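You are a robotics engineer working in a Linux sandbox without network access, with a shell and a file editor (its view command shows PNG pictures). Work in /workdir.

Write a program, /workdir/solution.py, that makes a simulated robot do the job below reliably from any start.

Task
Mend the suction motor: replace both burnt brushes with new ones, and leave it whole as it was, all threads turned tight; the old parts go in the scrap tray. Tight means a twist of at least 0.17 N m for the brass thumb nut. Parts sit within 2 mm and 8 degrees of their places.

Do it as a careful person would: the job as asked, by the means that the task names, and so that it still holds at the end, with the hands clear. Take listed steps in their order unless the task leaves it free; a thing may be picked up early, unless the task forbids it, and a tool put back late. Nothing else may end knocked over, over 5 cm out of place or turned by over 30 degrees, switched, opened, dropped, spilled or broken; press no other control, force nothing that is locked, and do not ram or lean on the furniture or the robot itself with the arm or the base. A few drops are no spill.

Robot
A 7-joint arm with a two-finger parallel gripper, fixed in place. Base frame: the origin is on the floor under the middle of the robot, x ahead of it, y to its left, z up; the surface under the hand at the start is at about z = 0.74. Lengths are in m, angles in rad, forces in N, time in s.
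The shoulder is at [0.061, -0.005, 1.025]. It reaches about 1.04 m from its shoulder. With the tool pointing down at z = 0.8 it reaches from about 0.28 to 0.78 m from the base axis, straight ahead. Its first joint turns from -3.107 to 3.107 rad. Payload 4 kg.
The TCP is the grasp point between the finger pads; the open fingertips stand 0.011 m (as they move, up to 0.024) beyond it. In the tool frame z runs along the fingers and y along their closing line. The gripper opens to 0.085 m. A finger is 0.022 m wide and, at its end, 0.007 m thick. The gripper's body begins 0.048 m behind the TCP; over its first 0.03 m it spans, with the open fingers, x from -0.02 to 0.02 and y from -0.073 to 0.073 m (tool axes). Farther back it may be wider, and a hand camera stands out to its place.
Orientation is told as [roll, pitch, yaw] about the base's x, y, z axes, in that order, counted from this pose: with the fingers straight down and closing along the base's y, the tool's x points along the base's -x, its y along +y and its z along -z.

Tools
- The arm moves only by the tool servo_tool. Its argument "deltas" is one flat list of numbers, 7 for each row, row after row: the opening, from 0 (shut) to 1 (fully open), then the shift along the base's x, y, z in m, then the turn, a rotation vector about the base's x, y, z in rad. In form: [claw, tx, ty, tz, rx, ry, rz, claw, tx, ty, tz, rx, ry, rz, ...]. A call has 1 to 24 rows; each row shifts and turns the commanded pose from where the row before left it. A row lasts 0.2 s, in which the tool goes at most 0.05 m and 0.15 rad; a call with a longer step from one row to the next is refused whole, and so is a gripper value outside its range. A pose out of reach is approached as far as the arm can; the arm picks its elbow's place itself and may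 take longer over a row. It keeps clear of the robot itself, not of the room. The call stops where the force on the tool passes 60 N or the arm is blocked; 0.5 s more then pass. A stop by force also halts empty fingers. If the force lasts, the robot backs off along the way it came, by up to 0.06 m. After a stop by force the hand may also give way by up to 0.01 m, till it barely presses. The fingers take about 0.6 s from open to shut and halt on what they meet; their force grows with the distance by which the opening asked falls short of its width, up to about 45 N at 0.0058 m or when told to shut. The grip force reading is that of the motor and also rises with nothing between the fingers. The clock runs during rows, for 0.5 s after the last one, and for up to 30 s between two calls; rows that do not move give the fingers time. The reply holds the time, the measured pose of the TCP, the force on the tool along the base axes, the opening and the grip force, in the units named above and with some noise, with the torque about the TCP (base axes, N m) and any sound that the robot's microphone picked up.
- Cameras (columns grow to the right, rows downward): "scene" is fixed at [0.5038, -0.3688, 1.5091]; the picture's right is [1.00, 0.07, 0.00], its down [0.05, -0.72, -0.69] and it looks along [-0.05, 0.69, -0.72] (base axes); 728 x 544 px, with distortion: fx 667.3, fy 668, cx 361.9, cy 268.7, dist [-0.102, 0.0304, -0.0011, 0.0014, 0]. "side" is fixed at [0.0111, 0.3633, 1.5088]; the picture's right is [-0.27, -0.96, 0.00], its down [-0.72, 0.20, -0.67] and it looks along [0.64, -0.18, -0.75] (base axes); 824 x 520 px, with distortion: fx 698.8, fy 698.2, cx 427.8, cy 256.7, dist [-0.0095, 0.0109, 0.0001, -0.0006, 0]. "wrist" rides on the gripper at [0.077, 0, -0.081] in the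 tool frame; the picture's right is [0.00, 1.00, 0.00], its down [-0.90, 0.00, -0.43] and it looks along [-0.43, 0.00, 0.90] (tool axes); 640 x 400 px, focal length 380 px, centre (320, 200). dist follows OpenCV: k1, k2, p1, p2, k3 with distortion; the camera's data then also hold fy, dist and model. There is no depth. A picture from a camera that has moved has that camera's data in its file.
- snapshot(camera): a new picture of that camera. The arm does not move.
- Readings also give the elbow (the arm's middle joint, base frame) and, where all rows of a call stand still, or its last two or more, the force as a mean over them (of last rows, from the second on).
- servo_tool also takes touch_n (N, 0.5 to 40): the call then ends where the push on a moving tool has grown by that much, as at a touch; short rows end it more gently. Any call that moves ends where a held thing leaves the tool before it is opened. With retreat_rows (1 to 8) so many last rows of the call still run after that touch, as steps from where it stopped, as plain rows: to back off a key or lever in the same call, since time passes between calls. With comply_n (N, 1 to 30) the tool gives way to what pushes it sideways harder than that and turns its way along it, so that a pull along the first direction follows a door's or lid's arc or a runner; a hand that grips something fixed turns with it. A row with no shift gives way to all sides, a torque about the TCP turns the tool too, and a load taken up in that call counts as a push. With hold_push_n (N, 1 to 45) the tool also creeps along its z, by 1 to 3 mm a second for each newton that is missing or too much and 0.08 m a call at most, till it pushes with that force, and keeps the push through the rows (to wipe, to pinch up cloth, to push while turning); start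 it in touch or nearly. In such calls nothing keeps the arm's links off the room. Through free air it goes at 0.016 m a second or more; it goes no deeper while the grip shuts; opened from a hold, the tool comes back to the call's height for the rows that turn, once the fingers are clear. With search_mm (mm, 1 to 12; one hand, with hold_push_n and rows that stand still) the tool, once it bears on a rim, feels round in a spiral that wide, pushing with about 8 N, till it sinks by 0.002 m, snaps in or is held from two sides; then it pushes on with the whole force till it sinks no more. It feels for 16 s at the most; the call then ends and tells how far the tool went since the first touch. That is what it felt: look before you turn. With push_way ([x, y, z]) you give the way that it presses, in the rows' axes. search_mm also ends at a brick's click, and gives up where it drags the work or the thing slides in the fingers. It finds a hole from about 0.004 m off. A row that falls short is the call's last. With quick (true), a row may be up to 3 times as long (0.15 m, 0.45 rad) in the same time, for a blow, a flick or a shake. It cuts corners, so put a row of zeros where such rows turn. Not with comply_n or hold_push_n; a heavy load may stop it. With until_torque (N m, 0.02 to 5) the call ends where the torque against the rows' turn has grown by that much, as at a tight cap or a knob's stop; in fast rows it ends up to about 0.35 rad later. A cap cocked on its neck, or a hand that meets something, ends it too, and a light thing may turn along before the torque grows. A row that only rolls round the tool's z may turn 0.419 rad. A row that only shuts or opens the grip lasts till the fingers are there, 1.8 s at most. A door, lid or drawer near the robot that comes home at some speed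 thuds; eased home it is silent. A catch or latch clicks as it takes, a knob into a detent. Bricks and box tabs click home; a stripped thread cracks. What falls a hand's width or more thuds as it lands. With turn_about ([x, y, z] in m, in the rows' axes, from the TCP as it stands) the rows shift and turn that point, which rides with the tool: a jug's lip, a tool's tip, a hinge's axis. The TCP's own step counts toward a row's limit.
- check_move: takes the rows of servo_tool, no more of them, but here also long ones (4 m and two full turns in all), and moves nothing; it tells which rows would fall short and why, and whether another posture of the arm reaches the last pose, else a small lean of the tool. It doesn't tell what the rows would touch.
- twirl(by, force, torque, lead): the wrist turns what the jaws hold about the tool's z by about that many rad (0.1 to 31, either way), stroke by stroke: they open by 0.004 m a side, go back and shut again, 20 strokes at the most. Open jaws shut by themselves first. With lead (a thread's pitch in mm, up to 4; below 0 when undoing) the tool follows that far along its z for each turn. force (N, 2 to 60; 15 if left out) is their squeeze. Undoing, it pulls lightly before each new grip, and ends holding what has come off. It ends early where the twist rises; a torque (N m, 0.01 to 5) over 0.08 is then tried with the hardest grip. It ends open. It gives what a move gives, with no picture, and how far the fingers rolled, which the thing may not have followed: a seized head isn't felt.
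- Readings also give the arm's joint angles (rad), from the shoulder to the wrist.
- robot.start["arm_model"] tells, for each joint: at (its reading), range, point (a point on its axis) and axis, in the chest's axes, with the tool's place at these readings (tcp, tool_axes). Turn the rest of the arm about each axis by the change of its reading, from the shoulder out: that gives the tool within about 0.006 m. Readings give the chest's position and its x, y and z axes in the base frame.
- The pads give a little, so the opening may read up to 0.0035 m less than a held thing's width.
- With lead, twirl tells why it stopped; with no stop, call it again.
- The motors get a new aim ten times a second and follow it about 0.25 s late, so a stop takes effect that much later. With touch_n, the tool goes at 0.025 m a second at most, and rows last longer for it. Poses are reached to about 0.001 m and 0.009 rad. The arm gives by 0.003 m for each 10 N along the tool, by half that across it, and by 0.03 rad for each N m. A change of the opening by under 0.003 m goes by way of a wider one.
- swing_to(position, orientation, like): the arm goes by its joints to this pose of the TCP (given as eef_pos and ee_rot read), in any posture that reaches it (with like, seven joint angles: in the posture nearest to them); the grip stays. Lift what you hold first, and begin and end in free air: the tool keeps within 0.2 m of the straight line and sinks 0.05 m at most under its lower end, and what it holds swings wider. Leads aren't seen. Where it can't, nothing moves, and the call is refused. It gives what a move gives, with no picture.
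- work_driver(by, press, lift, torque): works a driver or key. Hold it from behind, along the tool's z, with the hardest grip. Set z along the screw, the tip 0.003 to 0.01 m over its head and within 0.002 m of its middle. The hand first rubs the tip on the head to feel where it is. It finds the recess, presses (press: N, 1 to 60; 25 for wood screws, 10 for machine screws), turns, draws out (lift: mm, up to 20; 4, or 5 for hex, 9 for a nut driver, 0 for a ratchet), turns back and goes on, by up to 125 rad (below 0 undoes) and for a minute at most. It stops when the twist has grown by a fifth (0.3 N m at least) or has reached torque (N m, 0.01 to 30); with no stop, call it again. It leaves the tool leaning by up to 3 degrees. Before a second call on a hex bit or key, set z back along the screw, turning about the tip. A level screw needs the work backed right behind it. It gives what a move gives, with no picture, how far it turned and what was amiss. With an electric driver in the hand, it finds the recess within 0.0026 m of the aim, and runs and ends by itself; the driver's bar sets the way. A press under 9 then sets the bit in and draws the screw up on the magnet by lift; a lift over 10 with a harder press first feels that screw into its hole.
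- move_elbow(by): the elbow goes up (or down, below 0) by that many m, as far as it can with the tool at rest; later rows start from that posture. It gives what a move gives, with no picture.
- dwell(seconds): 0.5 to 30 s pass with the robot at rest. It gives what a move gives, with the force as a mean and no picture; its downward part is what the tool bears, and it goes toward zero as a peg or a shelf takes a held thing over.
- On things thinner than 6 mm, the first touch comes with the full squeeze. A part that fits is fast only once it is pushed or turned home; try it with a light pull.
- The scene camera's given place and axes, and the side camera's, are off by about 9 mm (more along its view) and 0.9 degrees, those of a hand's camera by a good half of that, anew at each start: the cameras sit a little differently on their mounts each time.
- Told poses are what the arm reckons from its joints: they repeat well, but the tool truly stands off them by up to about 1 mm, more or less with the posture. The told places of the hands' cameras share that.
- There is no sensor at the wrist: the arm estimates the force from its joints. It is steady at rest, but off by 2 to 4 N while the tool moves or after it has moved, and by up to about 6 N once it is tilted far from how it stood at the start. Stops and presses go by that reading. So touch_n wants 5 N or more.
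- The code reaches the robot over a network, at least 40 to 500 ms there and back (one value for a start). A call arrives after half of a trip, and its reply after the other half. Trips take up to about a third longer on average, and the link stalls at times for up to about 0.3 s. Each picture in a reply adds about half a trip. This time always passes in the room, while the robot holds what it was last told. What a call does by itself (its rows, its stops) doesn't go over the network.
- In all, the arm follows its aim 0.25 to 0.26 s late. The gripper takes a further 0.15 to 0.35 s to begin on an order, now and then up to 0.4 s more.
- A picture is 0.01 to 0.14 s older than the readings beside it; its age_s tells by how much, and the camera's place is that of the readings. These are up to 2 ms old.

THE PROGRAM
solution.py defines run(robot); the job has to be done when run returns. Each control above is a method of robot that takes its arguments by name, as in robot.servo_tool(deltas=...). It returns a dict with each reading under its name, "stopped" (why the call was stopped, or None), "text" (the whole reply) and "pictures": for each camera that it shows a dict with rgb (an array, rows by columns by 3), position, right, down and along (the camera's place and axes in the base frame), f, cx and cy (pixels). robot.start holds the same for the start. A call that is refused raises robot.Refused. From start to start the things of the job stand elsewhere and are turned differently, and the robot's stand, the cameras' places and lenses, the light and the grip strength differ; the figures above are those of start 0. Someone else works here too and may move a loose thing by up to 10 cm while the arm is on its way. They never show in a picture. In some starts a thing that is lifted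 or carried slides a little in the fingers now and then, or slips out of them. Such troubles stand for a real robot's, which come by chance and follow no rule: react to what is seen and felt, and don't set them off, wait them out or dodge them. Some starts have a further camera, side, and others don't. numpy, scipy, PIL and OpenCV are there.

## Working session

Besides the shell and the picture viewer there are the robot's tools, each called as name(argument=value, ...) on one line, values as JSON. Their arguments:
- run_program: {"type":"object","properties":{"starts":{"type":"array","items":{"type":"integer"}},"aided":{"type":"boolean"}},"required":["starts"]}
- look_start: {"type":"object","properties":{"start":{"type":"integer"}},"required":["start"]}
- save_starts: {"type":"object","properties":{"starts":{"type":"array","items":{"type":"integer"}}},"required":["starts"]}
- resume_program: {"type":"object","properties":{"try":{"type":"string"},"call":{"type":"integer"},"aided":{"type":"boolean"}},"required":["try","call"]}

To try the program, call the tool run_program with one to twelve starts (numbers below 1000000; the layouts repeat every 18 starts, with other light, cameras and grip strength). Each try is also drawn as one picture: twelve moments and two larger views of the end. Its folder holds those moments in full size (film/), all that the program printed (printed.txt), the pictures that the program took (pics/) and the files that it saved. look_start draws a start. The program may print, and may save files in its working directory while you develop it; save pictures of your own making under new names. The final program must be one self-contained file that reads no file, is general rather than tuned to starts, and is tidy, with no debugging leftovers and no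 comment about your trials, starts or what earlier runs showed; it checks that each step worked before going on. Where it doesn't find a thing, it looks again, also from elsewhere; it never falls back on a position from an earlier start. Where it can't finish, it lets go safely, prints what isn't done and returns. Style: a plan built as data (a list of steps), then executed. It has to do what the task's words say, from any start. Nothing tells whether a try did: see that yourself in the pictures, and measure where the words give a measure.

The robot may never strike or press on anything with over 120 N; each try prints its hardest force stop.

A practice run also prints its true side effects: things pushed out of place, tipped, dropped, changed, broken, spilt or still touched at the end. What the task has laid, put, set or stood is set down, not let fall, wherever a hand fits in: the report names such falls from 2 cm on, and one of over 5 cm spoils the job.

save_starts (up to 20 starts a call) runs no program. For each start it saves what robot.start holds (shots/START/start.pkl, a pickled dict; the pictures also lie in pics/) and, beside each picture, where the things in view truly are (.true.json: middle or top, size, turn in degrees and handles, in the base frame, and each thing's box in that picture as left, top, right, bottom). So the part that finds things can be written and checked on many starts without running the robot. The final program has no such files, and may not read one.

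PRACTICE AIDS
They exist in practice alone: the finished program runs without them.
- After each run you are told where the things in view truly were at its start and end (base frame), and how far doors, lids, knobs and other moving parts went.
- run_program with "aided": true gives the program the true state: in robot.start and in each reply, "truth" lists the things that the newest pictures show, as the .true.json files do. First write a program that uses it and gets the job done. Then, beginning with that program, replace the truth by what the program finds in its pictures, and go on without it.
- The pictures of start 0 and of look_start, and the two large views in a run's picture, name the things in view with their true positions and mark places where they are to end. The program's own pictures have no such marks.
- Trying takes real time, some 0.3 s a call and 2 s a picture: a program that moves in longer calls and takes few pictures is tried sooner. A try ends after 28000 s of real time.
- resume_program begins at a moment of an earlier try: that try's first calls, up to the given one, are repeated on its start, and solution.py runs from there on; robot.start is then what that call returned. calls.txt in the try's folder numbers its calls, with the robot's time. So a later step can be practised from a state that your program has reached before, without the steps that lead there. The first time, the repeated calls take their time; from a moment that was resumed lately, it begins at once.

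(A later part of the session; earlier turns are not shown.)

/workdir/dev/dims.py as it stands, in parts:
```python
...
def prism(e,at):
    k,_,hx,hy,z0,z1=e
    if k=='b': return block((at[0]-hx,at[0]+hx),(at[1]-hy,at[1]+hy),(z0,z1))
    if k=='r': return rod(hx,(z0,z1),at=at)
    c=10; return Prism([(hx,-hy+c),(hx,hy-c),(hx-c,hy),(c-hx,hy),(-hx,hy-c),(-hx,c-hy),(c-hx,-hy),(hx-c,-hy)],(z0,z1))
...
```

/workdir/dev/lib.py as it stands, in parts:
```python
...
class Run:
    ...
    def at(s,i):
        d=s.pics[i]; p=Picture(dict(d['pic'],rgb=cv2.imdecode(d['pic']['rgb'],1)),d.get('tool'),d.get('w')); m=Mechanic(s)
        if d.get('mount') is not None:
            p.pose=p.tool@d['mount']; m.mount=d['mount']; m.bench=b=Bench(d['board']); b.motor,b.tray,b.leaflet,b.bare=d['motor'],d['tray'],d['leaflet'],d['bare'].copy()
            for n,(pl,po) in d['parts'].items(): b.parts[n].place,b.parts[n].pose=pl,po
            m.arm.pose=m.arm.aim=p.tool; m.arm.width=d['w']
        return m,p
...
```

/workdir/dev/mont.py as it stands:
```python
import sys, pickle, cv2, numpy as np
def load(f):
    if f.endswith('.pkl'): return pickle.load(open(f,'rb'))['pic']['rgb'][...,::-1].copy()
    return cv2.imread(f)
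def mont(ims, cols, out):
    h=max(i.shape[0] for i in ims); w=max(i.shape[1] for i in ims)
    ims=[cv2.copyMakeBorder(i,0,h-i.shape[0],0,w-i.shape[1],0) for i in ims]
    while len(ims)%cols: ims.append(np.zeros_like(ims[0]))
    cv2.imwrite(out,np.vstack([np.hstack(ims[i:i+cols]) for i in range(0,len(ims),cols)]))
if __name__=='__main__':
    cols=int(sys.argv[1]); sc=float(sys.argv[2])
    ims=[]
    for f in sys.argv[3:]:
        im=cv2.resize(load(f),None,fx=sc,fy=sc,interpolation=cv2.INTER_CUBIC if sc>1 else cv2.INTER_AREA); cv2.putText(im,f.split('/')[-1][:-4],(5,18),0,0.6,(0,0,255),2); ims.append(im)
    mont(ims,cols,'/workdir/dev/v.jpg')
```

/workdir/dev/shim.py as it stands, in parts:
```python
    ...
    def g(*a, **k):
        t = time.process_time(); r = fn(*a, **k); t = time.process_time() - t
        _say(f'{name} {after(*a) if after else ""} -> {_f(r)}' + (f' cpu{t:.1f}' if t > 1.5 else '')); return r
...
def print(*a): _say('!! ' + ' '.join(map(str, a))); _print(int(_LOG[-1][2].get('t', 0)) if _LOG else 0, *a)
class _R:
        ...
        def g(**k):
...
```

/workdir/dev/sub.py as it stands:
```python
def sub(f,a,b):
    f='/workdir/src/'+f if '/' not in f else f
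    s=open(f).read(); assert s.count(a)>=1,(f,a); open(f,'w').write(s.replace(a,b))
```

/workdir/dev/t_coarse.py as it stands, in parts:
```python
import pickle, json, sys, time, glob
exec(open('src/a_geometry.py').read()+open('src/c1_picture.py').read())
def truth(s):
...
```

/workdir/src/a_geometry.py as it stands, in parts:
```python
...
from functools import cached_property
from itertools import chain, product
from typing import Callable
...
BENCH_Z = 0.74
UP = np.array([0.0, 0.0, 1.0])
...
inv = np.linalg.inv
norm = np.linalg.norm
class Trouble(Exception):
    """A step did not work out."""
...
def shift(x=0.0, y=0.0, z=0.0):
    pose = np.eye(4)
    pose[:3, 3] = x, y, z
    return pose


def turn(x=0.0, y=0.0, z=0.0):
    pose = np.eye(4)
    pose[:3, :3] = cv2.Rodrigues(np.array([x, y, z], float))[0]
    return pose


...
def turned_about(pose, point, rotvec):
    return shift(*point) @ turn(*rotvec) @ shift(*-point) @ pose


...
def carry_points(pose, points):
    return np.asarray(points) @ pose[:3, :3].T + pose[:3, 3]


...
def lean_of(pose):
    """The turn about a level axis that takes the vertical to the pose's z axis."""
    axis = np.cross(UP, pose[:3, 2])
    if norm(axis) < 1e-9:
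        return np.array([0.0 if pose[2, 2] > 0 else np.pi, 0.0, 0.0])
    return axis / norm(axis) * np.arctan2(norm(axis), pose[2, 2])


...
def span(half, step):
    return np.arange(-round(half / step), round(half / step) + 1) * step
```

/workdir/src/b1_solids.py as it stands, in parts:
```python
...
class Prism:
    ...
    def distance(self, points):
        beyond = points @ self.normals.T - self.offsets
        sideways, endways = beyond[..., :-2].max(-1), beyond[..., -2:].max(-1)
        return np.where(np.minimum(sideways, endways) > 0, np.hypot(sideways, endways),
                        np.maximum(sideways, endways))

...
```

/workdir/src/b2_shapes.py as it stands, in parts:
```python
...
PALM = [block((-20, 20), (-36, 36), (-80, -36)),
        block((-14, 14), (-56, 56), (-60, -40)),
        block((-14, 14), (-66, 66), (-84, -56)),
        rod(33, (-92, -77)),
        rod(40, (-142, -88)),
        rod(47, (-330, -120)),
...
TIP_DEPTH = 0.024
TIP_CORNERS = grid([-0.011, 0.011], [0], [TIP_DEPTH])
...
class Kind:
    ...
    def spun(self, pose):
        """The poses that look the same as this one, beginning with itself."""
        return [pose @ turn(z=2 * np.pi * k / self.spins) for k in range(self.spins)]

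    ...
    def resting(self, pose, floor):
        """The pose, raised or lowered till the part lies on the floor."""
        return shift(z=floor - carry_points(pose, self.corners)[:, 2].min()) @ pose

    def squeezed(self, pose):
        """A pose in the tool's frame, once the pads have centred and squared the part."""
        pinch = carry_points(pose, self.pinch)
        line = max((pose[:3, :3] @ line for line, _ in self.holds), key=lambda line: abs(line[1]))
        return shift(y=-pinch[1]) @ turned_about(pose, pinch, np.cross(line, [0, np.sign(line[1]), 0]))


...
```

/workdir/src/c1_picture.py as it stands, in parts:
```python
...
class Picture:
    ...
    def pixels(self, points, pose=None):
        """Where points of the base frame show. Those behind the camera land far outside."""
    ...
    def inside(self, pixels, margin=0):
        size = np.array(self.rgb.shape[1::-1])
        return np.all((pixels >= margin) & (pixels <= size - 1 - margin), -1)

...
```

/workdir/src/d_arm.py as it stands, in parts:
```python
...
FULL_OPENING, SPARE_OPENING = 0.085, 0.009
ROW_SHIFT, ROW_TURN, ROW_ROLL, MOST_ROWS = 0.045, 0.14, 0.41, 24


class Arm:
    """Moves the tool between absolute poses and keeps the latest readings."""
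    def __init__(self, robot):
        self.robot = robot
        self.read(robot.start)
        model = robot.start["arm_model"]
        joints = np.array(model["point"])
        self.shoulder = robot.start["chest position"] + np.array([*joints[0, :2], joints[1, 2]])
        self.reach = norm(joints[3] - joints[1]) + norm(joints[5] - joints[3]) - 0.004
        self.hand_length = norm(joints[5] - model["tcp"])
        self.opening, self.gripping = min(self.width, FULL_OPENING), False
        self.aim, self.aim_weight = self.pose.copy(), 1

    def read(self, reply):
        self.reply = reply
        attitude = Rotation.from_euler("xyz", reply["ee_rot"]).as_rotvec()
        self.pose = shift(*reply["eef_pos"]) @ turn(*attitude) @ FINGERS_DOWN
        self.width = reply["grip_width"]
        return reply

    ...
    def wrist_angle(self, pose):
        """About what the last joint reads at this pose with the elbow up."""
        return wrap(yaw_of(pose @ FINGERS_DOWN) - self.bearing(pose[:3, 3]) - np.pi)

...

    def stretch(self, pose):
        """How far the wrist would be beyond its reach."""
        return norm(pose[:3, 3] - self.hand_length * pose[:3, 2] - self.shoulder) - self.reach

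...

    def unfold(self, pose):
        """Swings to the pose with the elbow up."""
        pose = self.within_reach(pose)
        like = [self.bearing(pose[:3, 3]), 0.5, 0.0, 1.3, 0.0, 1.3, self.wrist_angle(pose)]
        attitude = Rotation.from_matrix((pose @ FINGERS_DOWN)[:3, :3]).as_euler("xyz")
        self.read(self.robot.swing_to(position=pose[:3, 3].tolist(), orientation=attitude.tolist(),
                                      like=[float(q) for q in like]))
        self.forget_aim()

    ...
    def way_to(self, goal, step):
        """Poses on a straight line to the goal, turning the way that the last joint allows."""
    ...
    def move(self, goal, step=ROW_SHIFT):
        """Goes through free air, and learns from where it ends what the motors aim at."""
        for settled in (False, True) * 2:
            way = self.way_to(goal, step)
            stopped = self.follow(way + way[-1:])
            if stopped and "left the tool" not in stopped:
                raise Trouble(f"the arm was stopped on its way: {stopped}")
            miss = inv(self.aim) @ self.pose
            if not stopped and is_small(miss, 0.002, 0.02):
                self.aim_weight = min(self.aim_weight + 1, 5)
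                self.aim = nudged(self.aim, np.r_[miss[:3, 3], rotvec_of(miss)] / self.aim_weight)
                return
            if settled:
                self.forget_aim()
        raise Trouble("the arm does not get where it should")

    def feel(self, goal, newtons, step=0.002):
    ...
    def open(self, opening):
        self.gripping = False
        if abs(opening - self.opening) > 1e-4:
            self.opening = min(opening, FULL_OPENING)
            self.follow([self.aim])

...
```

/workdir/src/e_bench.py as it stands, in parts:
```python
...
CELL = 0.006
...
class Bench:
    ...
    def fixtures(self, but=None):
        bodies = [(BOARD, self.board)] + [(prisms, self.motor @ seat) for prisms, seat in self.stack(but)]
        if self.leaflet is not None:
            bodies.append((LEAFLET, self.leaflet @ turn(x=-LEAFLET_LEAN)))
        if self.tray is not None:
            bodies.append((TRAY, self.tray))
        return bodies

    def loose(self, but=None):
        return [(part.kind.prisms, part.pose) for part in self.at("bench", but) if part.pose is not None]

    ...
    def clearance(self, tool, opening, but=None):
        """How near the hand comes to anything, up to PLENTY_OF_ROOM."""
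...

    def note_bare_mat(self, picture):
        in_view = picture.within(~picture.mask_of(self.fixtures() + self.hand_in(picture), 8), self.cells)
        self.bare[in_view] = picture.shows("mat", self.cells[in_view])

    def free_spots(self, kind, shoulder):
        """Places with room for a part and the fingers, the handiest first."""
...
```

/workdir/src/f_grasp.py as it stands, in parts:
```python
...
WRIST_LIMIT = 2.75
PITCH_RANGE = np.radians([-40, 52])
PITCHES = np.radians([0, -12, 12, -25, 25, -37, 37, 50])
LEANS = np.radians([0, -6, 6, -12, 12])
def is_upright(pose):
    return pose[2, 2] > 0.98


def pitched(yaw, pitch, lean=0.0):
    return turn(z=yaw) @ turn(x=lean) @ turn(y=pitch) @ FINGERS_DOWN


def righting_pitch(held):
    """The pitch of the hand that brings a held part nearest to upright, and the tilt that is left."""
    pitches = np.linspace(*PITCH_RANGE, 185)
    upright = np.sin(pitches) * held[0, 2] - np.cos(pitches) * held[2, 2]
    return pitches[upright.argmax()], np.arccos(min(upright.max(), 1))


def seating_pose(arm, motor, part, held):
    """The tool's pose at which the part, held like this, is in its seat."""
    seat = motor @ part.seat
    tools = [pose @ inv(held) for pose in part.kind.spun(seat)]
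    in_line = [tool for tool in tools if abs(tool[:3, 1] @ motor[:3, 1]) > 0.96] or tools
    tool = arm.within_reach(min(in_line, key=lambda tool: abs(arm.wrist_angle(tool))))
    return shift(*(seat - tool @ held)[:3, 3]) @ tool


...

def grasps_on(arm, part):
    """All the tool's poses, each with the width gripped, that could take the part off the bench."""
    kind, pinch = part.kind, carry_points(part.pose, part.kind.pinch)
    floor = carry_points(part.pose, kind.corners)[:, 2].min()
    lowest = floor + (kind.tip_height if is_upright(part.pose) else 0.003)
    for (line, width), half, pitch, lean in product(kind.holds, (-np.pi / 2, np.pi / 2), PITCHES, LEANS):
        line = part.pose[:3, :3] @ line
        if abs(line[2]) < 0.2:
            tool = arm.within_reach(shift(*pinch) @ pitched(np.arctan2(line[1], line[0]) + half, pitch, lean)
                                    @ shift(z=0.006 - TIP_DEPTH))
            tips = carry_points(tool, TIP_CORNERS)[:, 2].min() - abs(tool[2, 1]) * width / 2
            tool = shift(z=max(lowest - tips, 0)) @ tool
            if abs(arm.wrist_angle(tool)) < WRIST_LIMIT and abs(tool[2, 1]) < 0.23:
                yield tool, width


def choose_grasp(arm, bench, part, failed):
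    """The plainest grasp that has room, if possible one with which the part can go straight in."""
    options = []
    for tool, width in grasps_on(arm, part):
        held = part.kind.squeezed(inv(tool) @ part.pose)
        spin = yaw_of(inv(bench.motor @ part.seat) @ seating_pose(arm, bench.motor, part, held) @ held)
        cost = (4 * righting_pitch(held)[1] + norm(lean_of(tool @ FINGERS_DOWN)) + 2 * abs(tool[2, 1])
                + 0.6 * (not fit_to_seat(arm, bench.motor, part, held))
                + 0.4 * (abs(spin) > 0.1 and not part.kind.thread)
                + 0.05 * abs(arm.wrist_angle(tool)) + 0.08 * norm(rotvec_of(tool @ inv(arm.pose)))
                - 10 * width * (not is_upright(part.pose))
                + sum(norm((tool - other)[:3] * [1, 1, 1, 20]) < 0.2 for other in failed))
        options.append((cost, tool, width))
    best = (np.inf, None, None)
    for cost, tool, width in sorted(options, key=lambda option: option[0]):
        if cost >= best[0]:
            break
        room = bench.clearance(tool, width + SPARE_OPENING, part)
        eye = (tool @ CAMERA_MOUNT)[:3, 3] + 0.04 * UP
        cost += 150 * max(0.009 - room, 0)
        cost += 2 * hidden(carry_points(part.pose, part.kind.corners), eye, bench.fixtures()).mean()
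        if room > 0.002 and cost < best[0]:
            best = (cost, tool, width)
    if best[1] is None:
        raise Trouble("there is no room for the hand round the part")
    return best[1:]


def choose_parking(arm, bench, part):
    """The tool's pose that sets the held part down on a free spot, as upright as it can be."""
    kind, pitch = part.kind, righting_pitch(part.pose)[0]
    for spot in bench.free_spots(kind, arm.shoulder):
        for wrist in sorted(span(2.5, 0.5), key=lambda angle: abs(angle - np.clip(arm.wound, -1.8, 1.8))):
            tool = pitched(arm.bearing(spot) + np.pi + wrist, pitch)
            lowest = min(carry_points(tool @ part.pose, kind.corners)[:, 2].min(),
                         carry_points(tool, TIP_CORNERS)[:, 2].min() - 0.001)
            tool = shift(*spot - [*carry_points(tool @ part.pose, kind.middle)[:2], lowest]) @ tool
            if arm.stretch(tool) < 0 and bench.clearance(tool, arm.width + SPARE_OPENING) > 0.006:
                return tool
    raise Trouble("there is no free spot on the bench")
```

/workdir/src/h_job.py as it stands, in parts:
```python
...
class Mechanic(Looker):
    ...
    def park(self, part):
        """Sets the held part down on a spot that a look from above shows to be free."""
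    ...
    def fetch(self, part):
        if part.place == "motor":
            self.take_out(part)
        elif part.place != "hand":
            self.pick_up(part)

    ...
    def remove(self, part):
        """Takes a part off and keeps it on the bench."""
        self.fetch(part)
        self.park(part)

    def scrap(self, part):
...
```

```bash
cd /workdir && cat > /tmp/p5.py <<'E'
exec(open('/workdir/dev/sub.py').read())
def cut(f,a,b,new):
    s=open('src/'+f).read(); i=s.index(a); j=s.index(b,i) if b else len(s); open('src/'+f,'w').write(s[:i]+new+s[j:])
sub('d_arm.py','''        self.reach = norm(joints[3] - joints[1]) + norm(joints[5] - joints[3]) - 0.004
''','''        self.upper_arm, self.forearm = norm(joints[3] - joints[1]), norm(joints[5] - joints[3])
        self.most_bend = model["range"][5][1] - 0.07
''')
cut('d_arm.py','    def stretch(self','    def unfold','''    def strain(self, pose):
        """About how far the hand has to lean toward the robot (below 0: away) to reach the pose."""
        wrist = pose[:3, 3] - self.hand_length * pose[:3, 2] - self.shoulder
        out = norm(wrist[:2])
        if out < NEAREST_WRIST:
            return (out - NEAREST_WRIST) / self.hand_length
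        reach = min(norm(wrist), self.upper_arm + self.forearm - 0.005)
        slope = np.arctan2(wrist[2], out) - np.arccos(
            (self.forearm ** 2 + reach ** 2 - self.upper_arm ** 2) / (2 * self.forearm * reach))
        bend = np.arccos(np.r_[np.cos(slope) * wrist[:2] / out, np.sin(slope)] @ pose[:3, 2])
        return max((norm(wrist) - reach) / self.hand_length, 0.4 * (bend - self.most_bend), 0)

    def within_reach(self, pose):
        """The pose, leaning about the fingertips as far as it takes to reach it."""
        tips = carry_points(pose, [0, 0, TIP_DEPTH])
        bearing = self.bearing(tips)
        axis = np.array([np.sin(bearing), -np.cos(bearing), 0.0])
        for _ in range(12):
            strain = self.strain(pose)
            if abs(strain) < 0.0003:
                break
            pose = turned_about(pose, tips, axis * strain)
        return pose

''')
sub('d_arm.py','ROW_SHIFT, ROW_TURN, ROW_ROLL, MOST_ROWS = 0.045, 0.14, 0.41, 24\n','ROW_SHIFT, ROW_CARRY, ROW_TURN, ROW_ROLL, MOST_ROWS = 0.045, 0.02, 0.14, 0.41, 24\nNEAREST_WRIST = 0.26\n')
sub('d_arm.py','way = self.way_to(goal, step)\n','way = self.way_to(goal, min(step, ROW_CARRY) if self.gripping else step)\n')
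sub('d_arm.py','for settled in (False, True) * 2:','for settled in (False, True, False):')
sub('d_arm.py','''        raise Trouble("the arm does not get where it should")
''','')
cut('f_grasp.py','def righting_pitch','def seating_pose','''def laying_pitch(kind, held):
    """The hand's pitch at which the held part can rest most nearly upright, and the tilt left."""
    pitches = np.linspace(*PITCH_RANGE, 185)
    rests = np.array([pose[2, :3] for rest in kind.rests for pose in kind.spun(rest)])
    ups = np.c_[np.sin(pitches), 0 * pitches, -np.cos(pitches)] @ held[:3, :3]
    misses = np.arccos(np.clip(ups @ rests.T, -1, 1))
    tilts = np.arccos(np.clip(rests[:, 2], -1, 1)) + misses + 20 * np.maximum(misses - 0.21, 0)
    return pitches[tilts.min(1).argmin()], tilts.min()


''')
cut('f_grasp.py','def grasps_on','def choose_grasp','''def grasps_on(arm, kind, pose, leans=LEANS):
    """All the tool's poses, each with the width gripped, that could take a part off the bench."""
    pinch = carry_points(pose, kind.pinch)
    floor = carry_points(pose, kind.corners)[:, 2].min()
    lowest = floor + (kind.tip_height if is_upright(pose) else 0.003)
    for (line, width), half, pitch, lean in product(kind.holds, (-np.pi / 2, np.pi / 2), PITCHES, leans):
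        line = pose[:3, :3] @ line
        if abs(line[2]) < 0.2:
            tool = arm.within_reach(shift(*pinch) @ pitched(np.arctan2(line[1], line[0]) + half, pitch, lean)
                                    @ shift(z=0.006 - TIP_DEPTH))
            tips = carry_points(tool, TIP_CORNERS)[:, 2].min() - abs(tool[2, 1]) * width / 2
            tool = shift(z=max(lowest - tips, 0)) @ tool
            if abs(arm.wrist_angle(tool)) < WRIST_LIMIT and abs(tool[:3, 1] @ line) > np.cos(0.23):
                yield tool, width


''')
sub('f_grasp.py','in grasps_on(arm, part):','in grasps_on(arm, part.kind, part.pose):')
sub('f_grasp.py','4 * righting_pitch(held)[1]','2 * laying_pitch(part.kind, held)[1]')
sub('f_grasp.py','cost += 150 * max(0.009 - room, 0)\n','cost += 150 * max(0.009 - room, 0) + 3 * bench.overhangs(tool)\n')
cut('f_grasp.py','def choose_parking',None,'''def has_room(bench, tool, width):
    return not bench.overhangs(tool) and bench.clearance(tool, width + SPARE_OPENING) > 0.01


def parkings(arm, bench, part):
    """The tool's poses that set the held part down on a free spot, as upright as it can be."""
    kind, pitch = part.kind, laying_pitch(part.kind, part.pose)[0]
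    wrists = sorted(span(2.5, 0.5), key=lambda angle: abs(angle - np.clip(arm.wound, -1.8, 1.8)))
    for spot, wrist in product(bench.free_spots(kind, arm.shoulder), wrists):
        tool = pitched(arm.bearing(spot) + np.pi + wrist, pitch)
        lowest = min(carry_points(tool @ part.pose, kind.corners)[:, 2].min(),
                     carry_points(tool, TIP_CORNERS)[:, 2].min() - 0.001)
        tool = shift(*spot - [*carry_points(tool @ part.pose, kind.middle)[:2], lowest]) @ tool
        if arm.strain(tool) == 0 and has_room(bench, tool, arm.width):
            yield tool


def choose_parking(arm, bench, part):
    """Where to set the held part down: if it is not upright yet, where a new grasp can right it."""
    options = []
    for tool in islice(parkings(arm, bench, part), 150):
        options.append(tool)
        pose = tool @ part.pose
        tilt = norm(lean_of(pose))
        if tilt < 1 or any(laying_pitch(part.kind, inv(grasp) @ pose)[1] < 0.5 * tilt + 0.1
                           and has_room(bench, grasp, width)
                           for grasp, width in grasps_on(arm, part.kind, pose, [0])):
            return tool
    if not options:
        raise Trouble("there is no free spot on the bench")
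    return options[0]

''')
sub('a_geometry.py','chain, product','chain, islice, product')
sub('e_bench.py','''    def note_bare_mat''','''    def overhangs(self, tool):
        """Whether the hand comes low over anything but bare mat, or leans far out over the rest."""
        points = carry_points(tool, np.vstack([prism.corners for prism in PALM]))
        low = points[points[:, 2] < BENCH_Z + 0.055]
        rows, columns = np.clip(np.rint((low - self.cells[0, 0])[:, :2] / CELL), 0, len(self.bare) - 1).T
        wrist, tips = norm((carry_points(tool, [-0.3 * UP, 0 * UP]) - self.motor[:3, 3])[:, :2], axis=1)
        return not self.bare[rows.astype(int), columns.astype(int)].all() or wrist > max(0.4, tips + 0.07)

    def note_bare_mat''')
sub('h_job.py','''        """Takes a part off and keeps it on the bench."""
        self.fetch(part)
        self.park(part)
''','''        """Takes a part off and stands it on the bench."""
        for _ in range(5):
            self.fetch(part)
            self.park(part)
            if is_upright(part.pose):
                return
''')
E
python3 /tmp/p5.py; cat >> dev/sub.py <<'E'
def cut(f,a,b,new):
    f='/workdir/src/'+f; s=open(f).read(); i=s.index(a); j=s.index(b,i) if b else len(s); open(f,'w').write(s[:i]+new+s[j:])
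E
cat > dev/t12.py <<'E'
# righting, planned offline from random lying poses
exec(open('/workdir/dev/lib.py').read())
rng=np.random.default_rng(int(sys.argv[1]))
for a in sys.argv[2:]:
    r,i,n=a.split(':'); R=Run(r); res=[]; T=0
    for trial in range(14):
        m,p=R.at(int(i)); arm,b=m.arm,m.bench; q=b.parts[n]; k=q.kind
        arm.reply=dict(arm.reply,**{'joint angles':[0]*7})
        while 1:
            c=b.cells[b.bare][rng.integers(b.bare.sum())]
            rest=k.rests[1+trial%(len(k.rests)-1)]; po=k.resting(shift(*c)@turn(z=rng.uniform(-3,3))@rest@shift(*-k.middle),BENCH_Z)
            pts=carry_points(po,k.corners)
            if norm(c-b.motor[:3,3])<.25 and min(pr.distance(carry_points(inv(P),pts)).min() for prs,P in b.fixtures()+b.loose(q) for pr in prs)>0: break
        q.place,q.pose='bench',po; s='%d'%np.degrees(norm(lean_of(po)))
        try:
            for it in range(5):
                t0=time.time(); g=choose_grasp(arm,b,q,[]); tool,w=g[:2]; arm.pose=arm.aim=tool; arm.width=w; q.place,q.pose='hand',k.squeezed(inv(tool)@q.pose,*g[2:])
                tool=choose_parking(arm,b,q); T=max(T,time.time()-t0); arm.pose=arm.aim=tool; po=tool@q.pose
                up=max((x[2,:3] for re in k.rests for x in k.spun(re)),key=lambda u:u@po[2,:3]); v=po[:3,:3]@up; ax=np.cross(v,UP)
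                q.place,q.pose='bench',k.resting(turned_about(po,carry_points(po,k.middle),ax),BENCH_Z); s+='>%d'%np.degrees(norm(lean_of(po)))
                if is_upright(q.pose): break
        except Trouble as e: s+=' X(%s) '%str(e)[12:16]+str((carry_points(inv(b.motor),c)[:2]*1000).round())
        res.append(s)
    print(a,'  '.join(res),'cpu %.1f'%T)
E
python3 dev/t12.py 0 '019_start36:50:nut 1' '019_start33:48:nut 1' '019_start32:32:new brush 1' '019_start26:32:new brush 1'
cat > /tmp/q.py <<'E'
exec(open('/workdir/dev/lib.py').read())
R=Run('019_start36'); a=Arm(R)
for n,k,o,c in R.log:
    if o['joint angles'][5]>1.9: a.read(o); print(c,o['joint angles'][5],round(a.strain(a.pose)/.4+a.most_bend,2),end=' | ')
E
python3 /tmp/q.py
```

```text
019_start36:50:nut 1 72 X(room) [ -8. 136.]  90 X(room) [ -6. -97.]  180>91>1  72>8  90 X(room) [107.  97.]  180>91>1  72>72>0  90>1  180>91>1  72>0  90 X(room) [  96. -132.]  180>91>1  72>72>8  90>13 cpu 2.3
019_start33:48:nut 1 72>0  90 X(room) [-89. 141.]  180>91>1  72>0  89 X(room) [-51. 103.]  180>91>1  72>8  90>73>8  180>91>1  72>0  90>73>7  180>90>1  72>72>0  90>73>8 cpu 3.3
019_start32:32:new brush 1 90>90>0  90>90>0  180>90>90>13  90 X(room) [ 58. -85.]  89>89>12  90>13  180>92>90>13  90>1  90>90>13  90>89>12  180>97>90>1  90>89>0  89>89>0  90>90>0 cpu 0.9
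019_start26:32:new brush 1 90>1  90>89>0  180>90>0  90>0  90>12  90>90>12  180>90>1  90>90>12  90>90>0  89>0  180>95>1  90>12  90>90>12  89>12 cpu 1.6
281 2.054 2.07 | 282 2.054 2.07 | 283 2.054 2.07 | 286 2.047 2.06 | 292 2.046 2.06 | 295 2.047 2.07 | 303 2.049 2.07 | 304 2.049 2.07 | 305 2.053 2.07 | 336 2.058 2.06 | 337 2.058 2.06 | 338 2.058 2.05 | 341 2.047 2.04 | 342 2.047 2.04 | 343 2.047 2.04 | 344 2.044 2.04 | 345 2.059 2.06 | 346 2.051 2.05 | 347 2.053 2.05 | 348 2.049 2.05 | 349 2.058 2.06 | 
```

```bash
cd /workdir && cat > /tmp/q.py <<'E'
exec(open('/workdir/dev/lib.py').read())
R=Run('019_start21')
for i in range(40,62):
    m,p=R.at(i); px=p.pixels(np.array([0.303,0.581,0.761]))
    if p.inside(px,20): print(i,px.round(),end=' ')
E
python3 /tmp/q.py
```

```text
42 [126. 254.] 46 [215. 102.] 50 [288. 292.] 51 [372.  21.] 55 [403. 212.] 57 [ 20. 161.] 58 [127. 255.] 
```

```bash
cd /workdir; ls; wc -l src/*.py; cat dev/build.sh; cat src/a_geometry.py src/b1_solids.py src/b2_shapes.py
```

```text
__pycache__
dev
pics
runs
shots
solution.py
src
start0
   97 src/a_geometry.py
   74 src/b1_solids.py
  135 src/b2_shapes.py
  150 src/c1_picture.py
   76 src/c2_fit.py
   62 src/c3_calibrate.py
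  123 src/c4_parts.py
  177 src/d_arm.py
   90 src/e_bench.py
  119 src/f_grasp.py
  153 src/g_eyes.py
  279 src/h_job.py
 1535 total
#!/bin/bash
# build.sh [dev [stop-words]]
cd /workdir; cat src/*.py > solution.py
if [ "$1" = dev ]; then cat dev/shim.py >> solution.py; [ -n "$2" ] && echo "_STOP = '$2'" >> solution.py; fi
python3 -c "import solution" && wc -l solution.py
"""Replace both brushes of the suction motor.

The job is the list PLAN at the end of this file. Parts are found by colour, measured by
fitting the edges of small solid models to the hand camera's pictures, and seated by touch.

The motor's frame has its origin on the bench under the shaft, x along the brushes and y along
the studs, toward the outlet pipe. A part's frame has its origin in the middle of its underside.
"""
from dataclasses import dataclass
from functools import cached_property
from itertools import chain, islice, product
from typing import Callable

import cv2
import numpy as np
from scipy.optimize import least_squares
from scipy.spatial.transform import Rotation

# ------------------------------------------------------------------------------- geometry

BENCH_Z = 0.74
UP = np.array([0.0, 0.0, 1.0])
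FINGERS_DOWN = np.diag([-1.0, 1.0, -1.0, 1.0])
inv = np.linalg.inv
norm = np.linalg.norm


class Trouble(Exception):
    """A step did not work out."""


class Dropped(Trouble):
    """The held part has left the fingers."""


def wrap(angle):
    return (angle + np.pi) % (2 * np.pi) - np.pi


def shift(x=0.0, y=0.0, z=0.0):
    pose = np.eye(4)
    pose[:3, 3] = x, y, z
    return pose


def turn(x=0.0, y=0.0, z=0.0):
    pose = np.eye(4)
    pose[:3, :3] = cv2.Rodrigues(np.array([x, y, z], float))[0]
    return pose


def level(position, yaw):
    return shift(*position) @ turn(z=yaw)


def turned_about(pose, point, rotvec):
    return shift(*point) @ turn(*rotvec) @ shift(*-point) @ pose


def nudged(pose, change):
    """The pose shifted and turned along its own axes by six numbers."""
    return pose @ shift(*change[:3]) @ turn(*change[3:])


def carry_points(pose, points):
    return np.asarray(points) @ pose[:3, :3].T + pose[:3, 3]


def rotvec_of(pose):
    return Rotation.from_matrix(pose[:3, :3]).as_rotvec()


def is_small(change, distance, angle):
    return norm(change[:3, 3]) < distance and norm(rotvec_of(change)) < angle


def lean_of(pose):
    """The turn about a level axis that takes the vertical to the pose's z axis."""
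    axis = np.cross(UP, pose[:3, 2])
    if norm(axis) < 1e-9:
        return np.array([0.0 if pose[2, 2] > 0 else np.pi, 0.0, 0.0])
    return axis / norm(axis) * np.arctan2(norm(axis), pose[2, 2])


def yaw_of(pose):
    upright = turn(*-lean_of(pose)) @ pose
    return np.arctan2(upright[1, 0], upright[0, 0])


def grid(xs, ys, zs):
    return np.stack(np.meshgrid(xs, ys, zs, indexing="ij"), -1).reshape(-1, 3).astype(float)


def span(half, step):
    return np.arange(-round(half / step), round(half / step) + 1) * step


# --------------------------------------------------------------------------- solid models

class Prism:
    """An upright convex prism. Its measures are given in millimetres."""

    def __init__(self, outline, heights, colour=None, smooth=False, traced=True):
        self.colour, self.smooth, self.traced = colour, smooth, traced
        self.outline = np.array(outline, float) / 1000
        self.low, self.high = np.array(heights, float) / 1000
        sides = np.roll(self.outline, -1, 0) - self.outline
        self.lengths = norm(sides, axis=1)
        self.sides = np.c_[sides / self.lengths[:, None], np.zeros(len(sides))]
        self.normals = np.vstack([np.cross(self.sides, UP), -UP, UP])
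        self.offsets = np.r_[(self.normals[:-2, :2] * self.outline).sum(1), -self.low, self.high]
        self.corners = np.vstack([np.c_[self.outline, np.full(len(sides), z)]
                                  for z in (self.low, self.high)])
        self.middle = self.corners.mean(0)

    def distance(self, points):
        beyond = points @ self.normals.T - self.offsets
        sideways, endways = beyond[..., :-2].max(-1), beyond[..., -2:].max(-1)
        return np.where(np.minimum(sideways, endways) > 0, np.hypot(sideways, endways),
                        np.maximum(sideways, endways))

    def hides(self, points, eye):
        room = self.offsets - 0.0002 - points @ self.normals.T
        rate = (eye - points) @ self.normals.T + 1e-12
        enters = np.where(rate < 0, room / rate, 0).max(1)
        leaves = np.where(rate > 0, room / rate, 1).min(1)
        return np.maximum(enters, 0) < leaves

    def behind(self, other, eye):
        between = (other.corners @ self.normals.T - self.offsets).min(0).argmax()
        return self.normals[between] @ eye > self.offsets[between]

    def rim(self, spacing):
        """Points round the outline, and the side that each lies on."""
        ends = np.cumsum(self.lengths)
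        count = max(int(ends[-1] / spacing), 8)
        along = (np.arange(count) + 0.5) * ends[-1] / count
        side = np.searchsorted(ends, along)
        along -= (ends - self.lengths)[side]
        return self.outline[side] + self.sides[side, :2] * along[:, None], side

    @cached_property
    def skin(self):
        """Points all over the surface."""
        rim, middle = self.rim(0.005)[0], self.middle[:2]
        rings = [(rim, z) for z in np.linspace(self.low, self.high, int((self.high - self.low) / 0.005) + 2)]
        rings += product([middle + share * (rim - middle) for share in (0.25, 0.5, 0.75)],
                         (self.low, self.high))
        return np.vstack([self.corners] + [np.c_[ring, np.full(len(rim), z)] for ring, z in rings])

    def edges(self, eye, spacing):
        """Points along the edges that face the eye, each followed by its edge's direction."""
        facing = self.normals @ eye > self.offsets
        rim, side = self.rim(spacing)
        rows = [np.c_[rim, np.full(len(rim), z), self.sides[side]][facing[side] | end_faces]
                for z, end_faces in ((self.low, facing[-2]), (self.high, facing[-1]))]
        after, before = facing[:-2], np.roll(facing[:-2], 1)
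        for corner in self.outline[after ^ before if self.smooth else after | before]:
            rows += [[[*corner, z, *UP]] for z in np.arange(self.low + spacing / 2, self.high, spacing)]
        return np.vstack(rows)


def block(xs, ys, zs, colour=None, **options):
    return Prism([(xs[0], ys[0]), (xs[1], ys[0]), (xs[1], ys[1]), (xs[0], ys[1])], zs, colour, **options)


def rod(radius, zs, colour=None, at=(0, 0), **options):
    angles = np.arange(40) * np.pi / 20
    return Prism(at + radius * np.c_[np.cos(angles), np.sin(angles)], zs, colour, smooth=True, **options)


BOARD = [block((-75, 75), (-75, 85), (0.5, 8.5)),
         *(rod(3.5, (9.0, 9.3), at=at) for at in product((-65, 65), (-65, 75))),
         block((16, 70), (28, 77), (8, 46), traced=False),
         block((-69, 69), (-14, 14), (8, 26), traced=False),
         block((-14, 14), (-69, 69), (8, 26), traced=False)]
MOTOR = [rod(55, (9, 48), traced=False),
         rod(57.2, (34, 43.5)),
         Prism([(32, -28), (32, 28), (22, 38), (-22, 38), (-32, 28), (-32, -28), (-22, -38), (22, -38)],
               (48.5, 79)),
         rod(28, (79, 86), traced=False),
         block((-52.4, 52.4), (-14, 14), (90, 94)),
         block((13.6, 52.6), (-10.5, 10.5), (94, 99)),
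         block((-52.6, -13.6), (-10.5, 10.5), (94, 99)),
         rod(12, (94, 109.3)),
         rod(4, (109.3, 145.7)),
         *(rod(6.2, (48, 111), at=(0, y)) for y in (-46, 46)),
         *(rod(2.85, (111, 130), at=(0, y)) for y in (-46, 46))]
TRAY = [block((-55, 55), (-50, 50), (0, 28))]
TRAY_FLOOR = 0.004
LEAFLET = [block((-250, 250), (0, 100), (0, 297))]
LEAFLET_LEAN = 0.47

FINGER = [block((-11.5, 11.5), (0, 7.5), (-40, 0)),
          block((-7.5, 7.5), (7, 14), (-40, -11)),
          block((-19.5, 19.5), (2, 21), (-62, -40)),
          block((-14, 14), (20, 39), (-64, -45))]
PALM = [block((-20, 20), (-36, 36), (-80, -36)),
        block((-14, 14), (-56, 56), (-60, -40)),
        block((-14, 14), (-66, 66), (-84, -56)),
        rod(33, (-92, -77)),
        rod(40, (-142, -88)),
        rod(47, (-330, -120)),
        block((-66, -30), (-22, 22), (-122, -76)),
        block((30, 106), (-23, 23), (-118, -70)),
        block((20, 100), (-48, 48), (-185, -140))]
CAMERA_MOUNT = shift(0.077, 0.0, -0.082) @ turn(y=-0.4425) @ turn(z=np.pi / 2)
TIP_DEPTH = 0.024
TIP_CORNERS = grid([-0.011, 0.011], [0], [TIP_DEPTH])


def finger_bodies(tool, width):
    """The two fingers. Their tips swing forward on a link as they shut."""
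    tip = np.sqrt(0.0575 ** 2 - (width / 2 - 0.0057) ** 2) - 0.0335
    return [(FINGER, tool @ turn(z=half) @ shift(0, width / 2, tip)) for half in (0, np.pi)]


@dataclass(eq=False)
class Kind:
    """What all parts of one sort have in common."""
    prisms: list
    holds: list          # the lines across which it can be gripped, each with its width
    pinch: np.ndarray    # the point that goes between the pads
    tip_height: float    # of the fingertips over its underside, when it is held upright
    travel: float        # from its seat up to where it is clear of what guides it
    spins: int           # in how many turns about its axis it fits its seat
    rests: list          # the ways in which it can lie on the bench, upright first
    thread: float = 0.0  # how far it is screwed down

    @cached_property
    def corners(self):
        return np.vstack([prism.corners for prism in self.prisms])

    @cached_property
    def radius(self):
        return norm(self.corners[:, :2], axis=1).max()

    @cached_property
    def middle(self):
        return UP * self.corners[:, 2].max() / 2

    @property
    def colour(self):
        return self.prisms[0].colour

    @property
    def width(self):
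        return self.holds[0][1]

    @property
    def grip(self):
        """The tool's pose, in the part's frame, for taking it out and putting it in."""
        return shift(z=self.tip_height + TIP_DEPTH) @ FINGERS_DOWN

    def spun(self, pose):
        """The poses that look the same as this one, beginning with itself."""
        return [pose @ turn(z=2 * np.pi * k / self.spins) for k in range(self.spins)]

    def spun_like(self, pose, other):
        """Of the poses that look the same as this one, that which is turned most like the other."""
        angle = yaw_of(inv(pose) @ other)
        step = 2 * np.pi / self.spins
        return pose @ turn(z=angle if self.spins == ROUND else step * round(angle / step))

    def resting(self, pose, floor):
        """The pose, raised or lowered till the part lies on the floor."""
        return shift(z=floor - carry_points(pose, self.corners)[:, 2].min()) @ pose

    def squeezed(self, pose):
        """A pose in the tool's frame, once the pads have centred and squared the part."""
        pinch = carry_points(pose, self.pinch)
        line = max((pose[:3, :3] @ line for line, _ in self.holds), key=lambda line: abs(line[1]))
        return shift(y=-pinch[1]) @ turned_about(pose, pinch, np.cross(line, [0, np.sign(line[1]), 0]))


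def all_round(width):
    return [(np.array([np.sin(angle), np.cos(angle), 0]), width) for angle in np.arange(6) * np.pi / 6]


ROUND = 12
ON_ANY_SIDE = [turn(x=quarter * np.pi / 2) for quarter in (0, 1, -1, 2)]
ALONG, ACROSS = np.eye(3)[:2]
FAN = Kind([rod(29.2, (0, 1.8), "pale"), rod(27, (1.8, 7), "pale", traced=False), rod(9, (1.8, 24.7), "pale")],
           holds=all_round(0.018), pinch=0.019 * UP, tip_height=0.0135, travel=0.017, spins=ROUND,
           rests=[turn(), turn(y=2.43)])
NUT = Kind([rod(6.6, (0.1, 15.5), "brass"), rod(11.35, (15.5, 26.7), "brass"),
            rod(3.05, (26.7, 27), "dark"), rod(3.05, (0, 0.1), "dark")],
           holds=all_round(0.0226), pinch=0.021 * UP, tip_height=0.015, travel=0.016, spins=ROUND,
           rests=[turn(), turn(y=1.27), turn(y=np.pi / 2), turn(y=np.pi)], thread=0.006)
BRACKET = Kind([block((-43, 43), (-9, 9), (0, 5), "pale"), block((-7.8, 7.8), (-40, 40), (0, 5), "pale"),
                *(rod(9.5, (0, 5.2), "pale", at=(0, y)) for y in (-46, 46)),
                *(rod(4, (5.2, 5.25), at=(0, y)) for y in (-46, 46)),
                rod(14, (5, 18.5), "pale"), rod(10.4, (18.5, 19.2), "red")],
               holds=all_round(0.0268), pinch=0.012 * UP, tip_height=0.0075, travel=0.037, spins=2,
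               rests=[turn(), turn(y=2.68)])
NEW_BRUSH = Kind([block((-15.7, 15.7), (-6.75, 6.75), (0, 15.6), "blue"),
                  block((-20, -15.7), (-4, 4), (6.1, 13.3), "dark"),
                  block((-13.95, 16.05), (-3.4, 3.4), (15.6, 15.9), "brass"),
                  block((15.7, 16.05), (-3.4, 3.4), (6.1, 15.6), "brass")],
                 holds=[(ACROSS, 0.0139), (ALONG, 0.0355), (UP, 0.016)], pinch=0.008 * UP, tip_height=0.0082,
                 travel=0.010, spins=1, rests=ON_ANY_SIDE + [turn(y=np.pi / 2)])
OLD_BRUSH = Kind([block((-16, 16), (-7, 7), (0, 16), "dark")],
                 holds=[(ACROSS, 0.0145), (ALONG, 0.0325)], pinch=0.008 * UP, tip_height=0.0082,
                 travel=0.010, spins=2, rests=[turn()])
```

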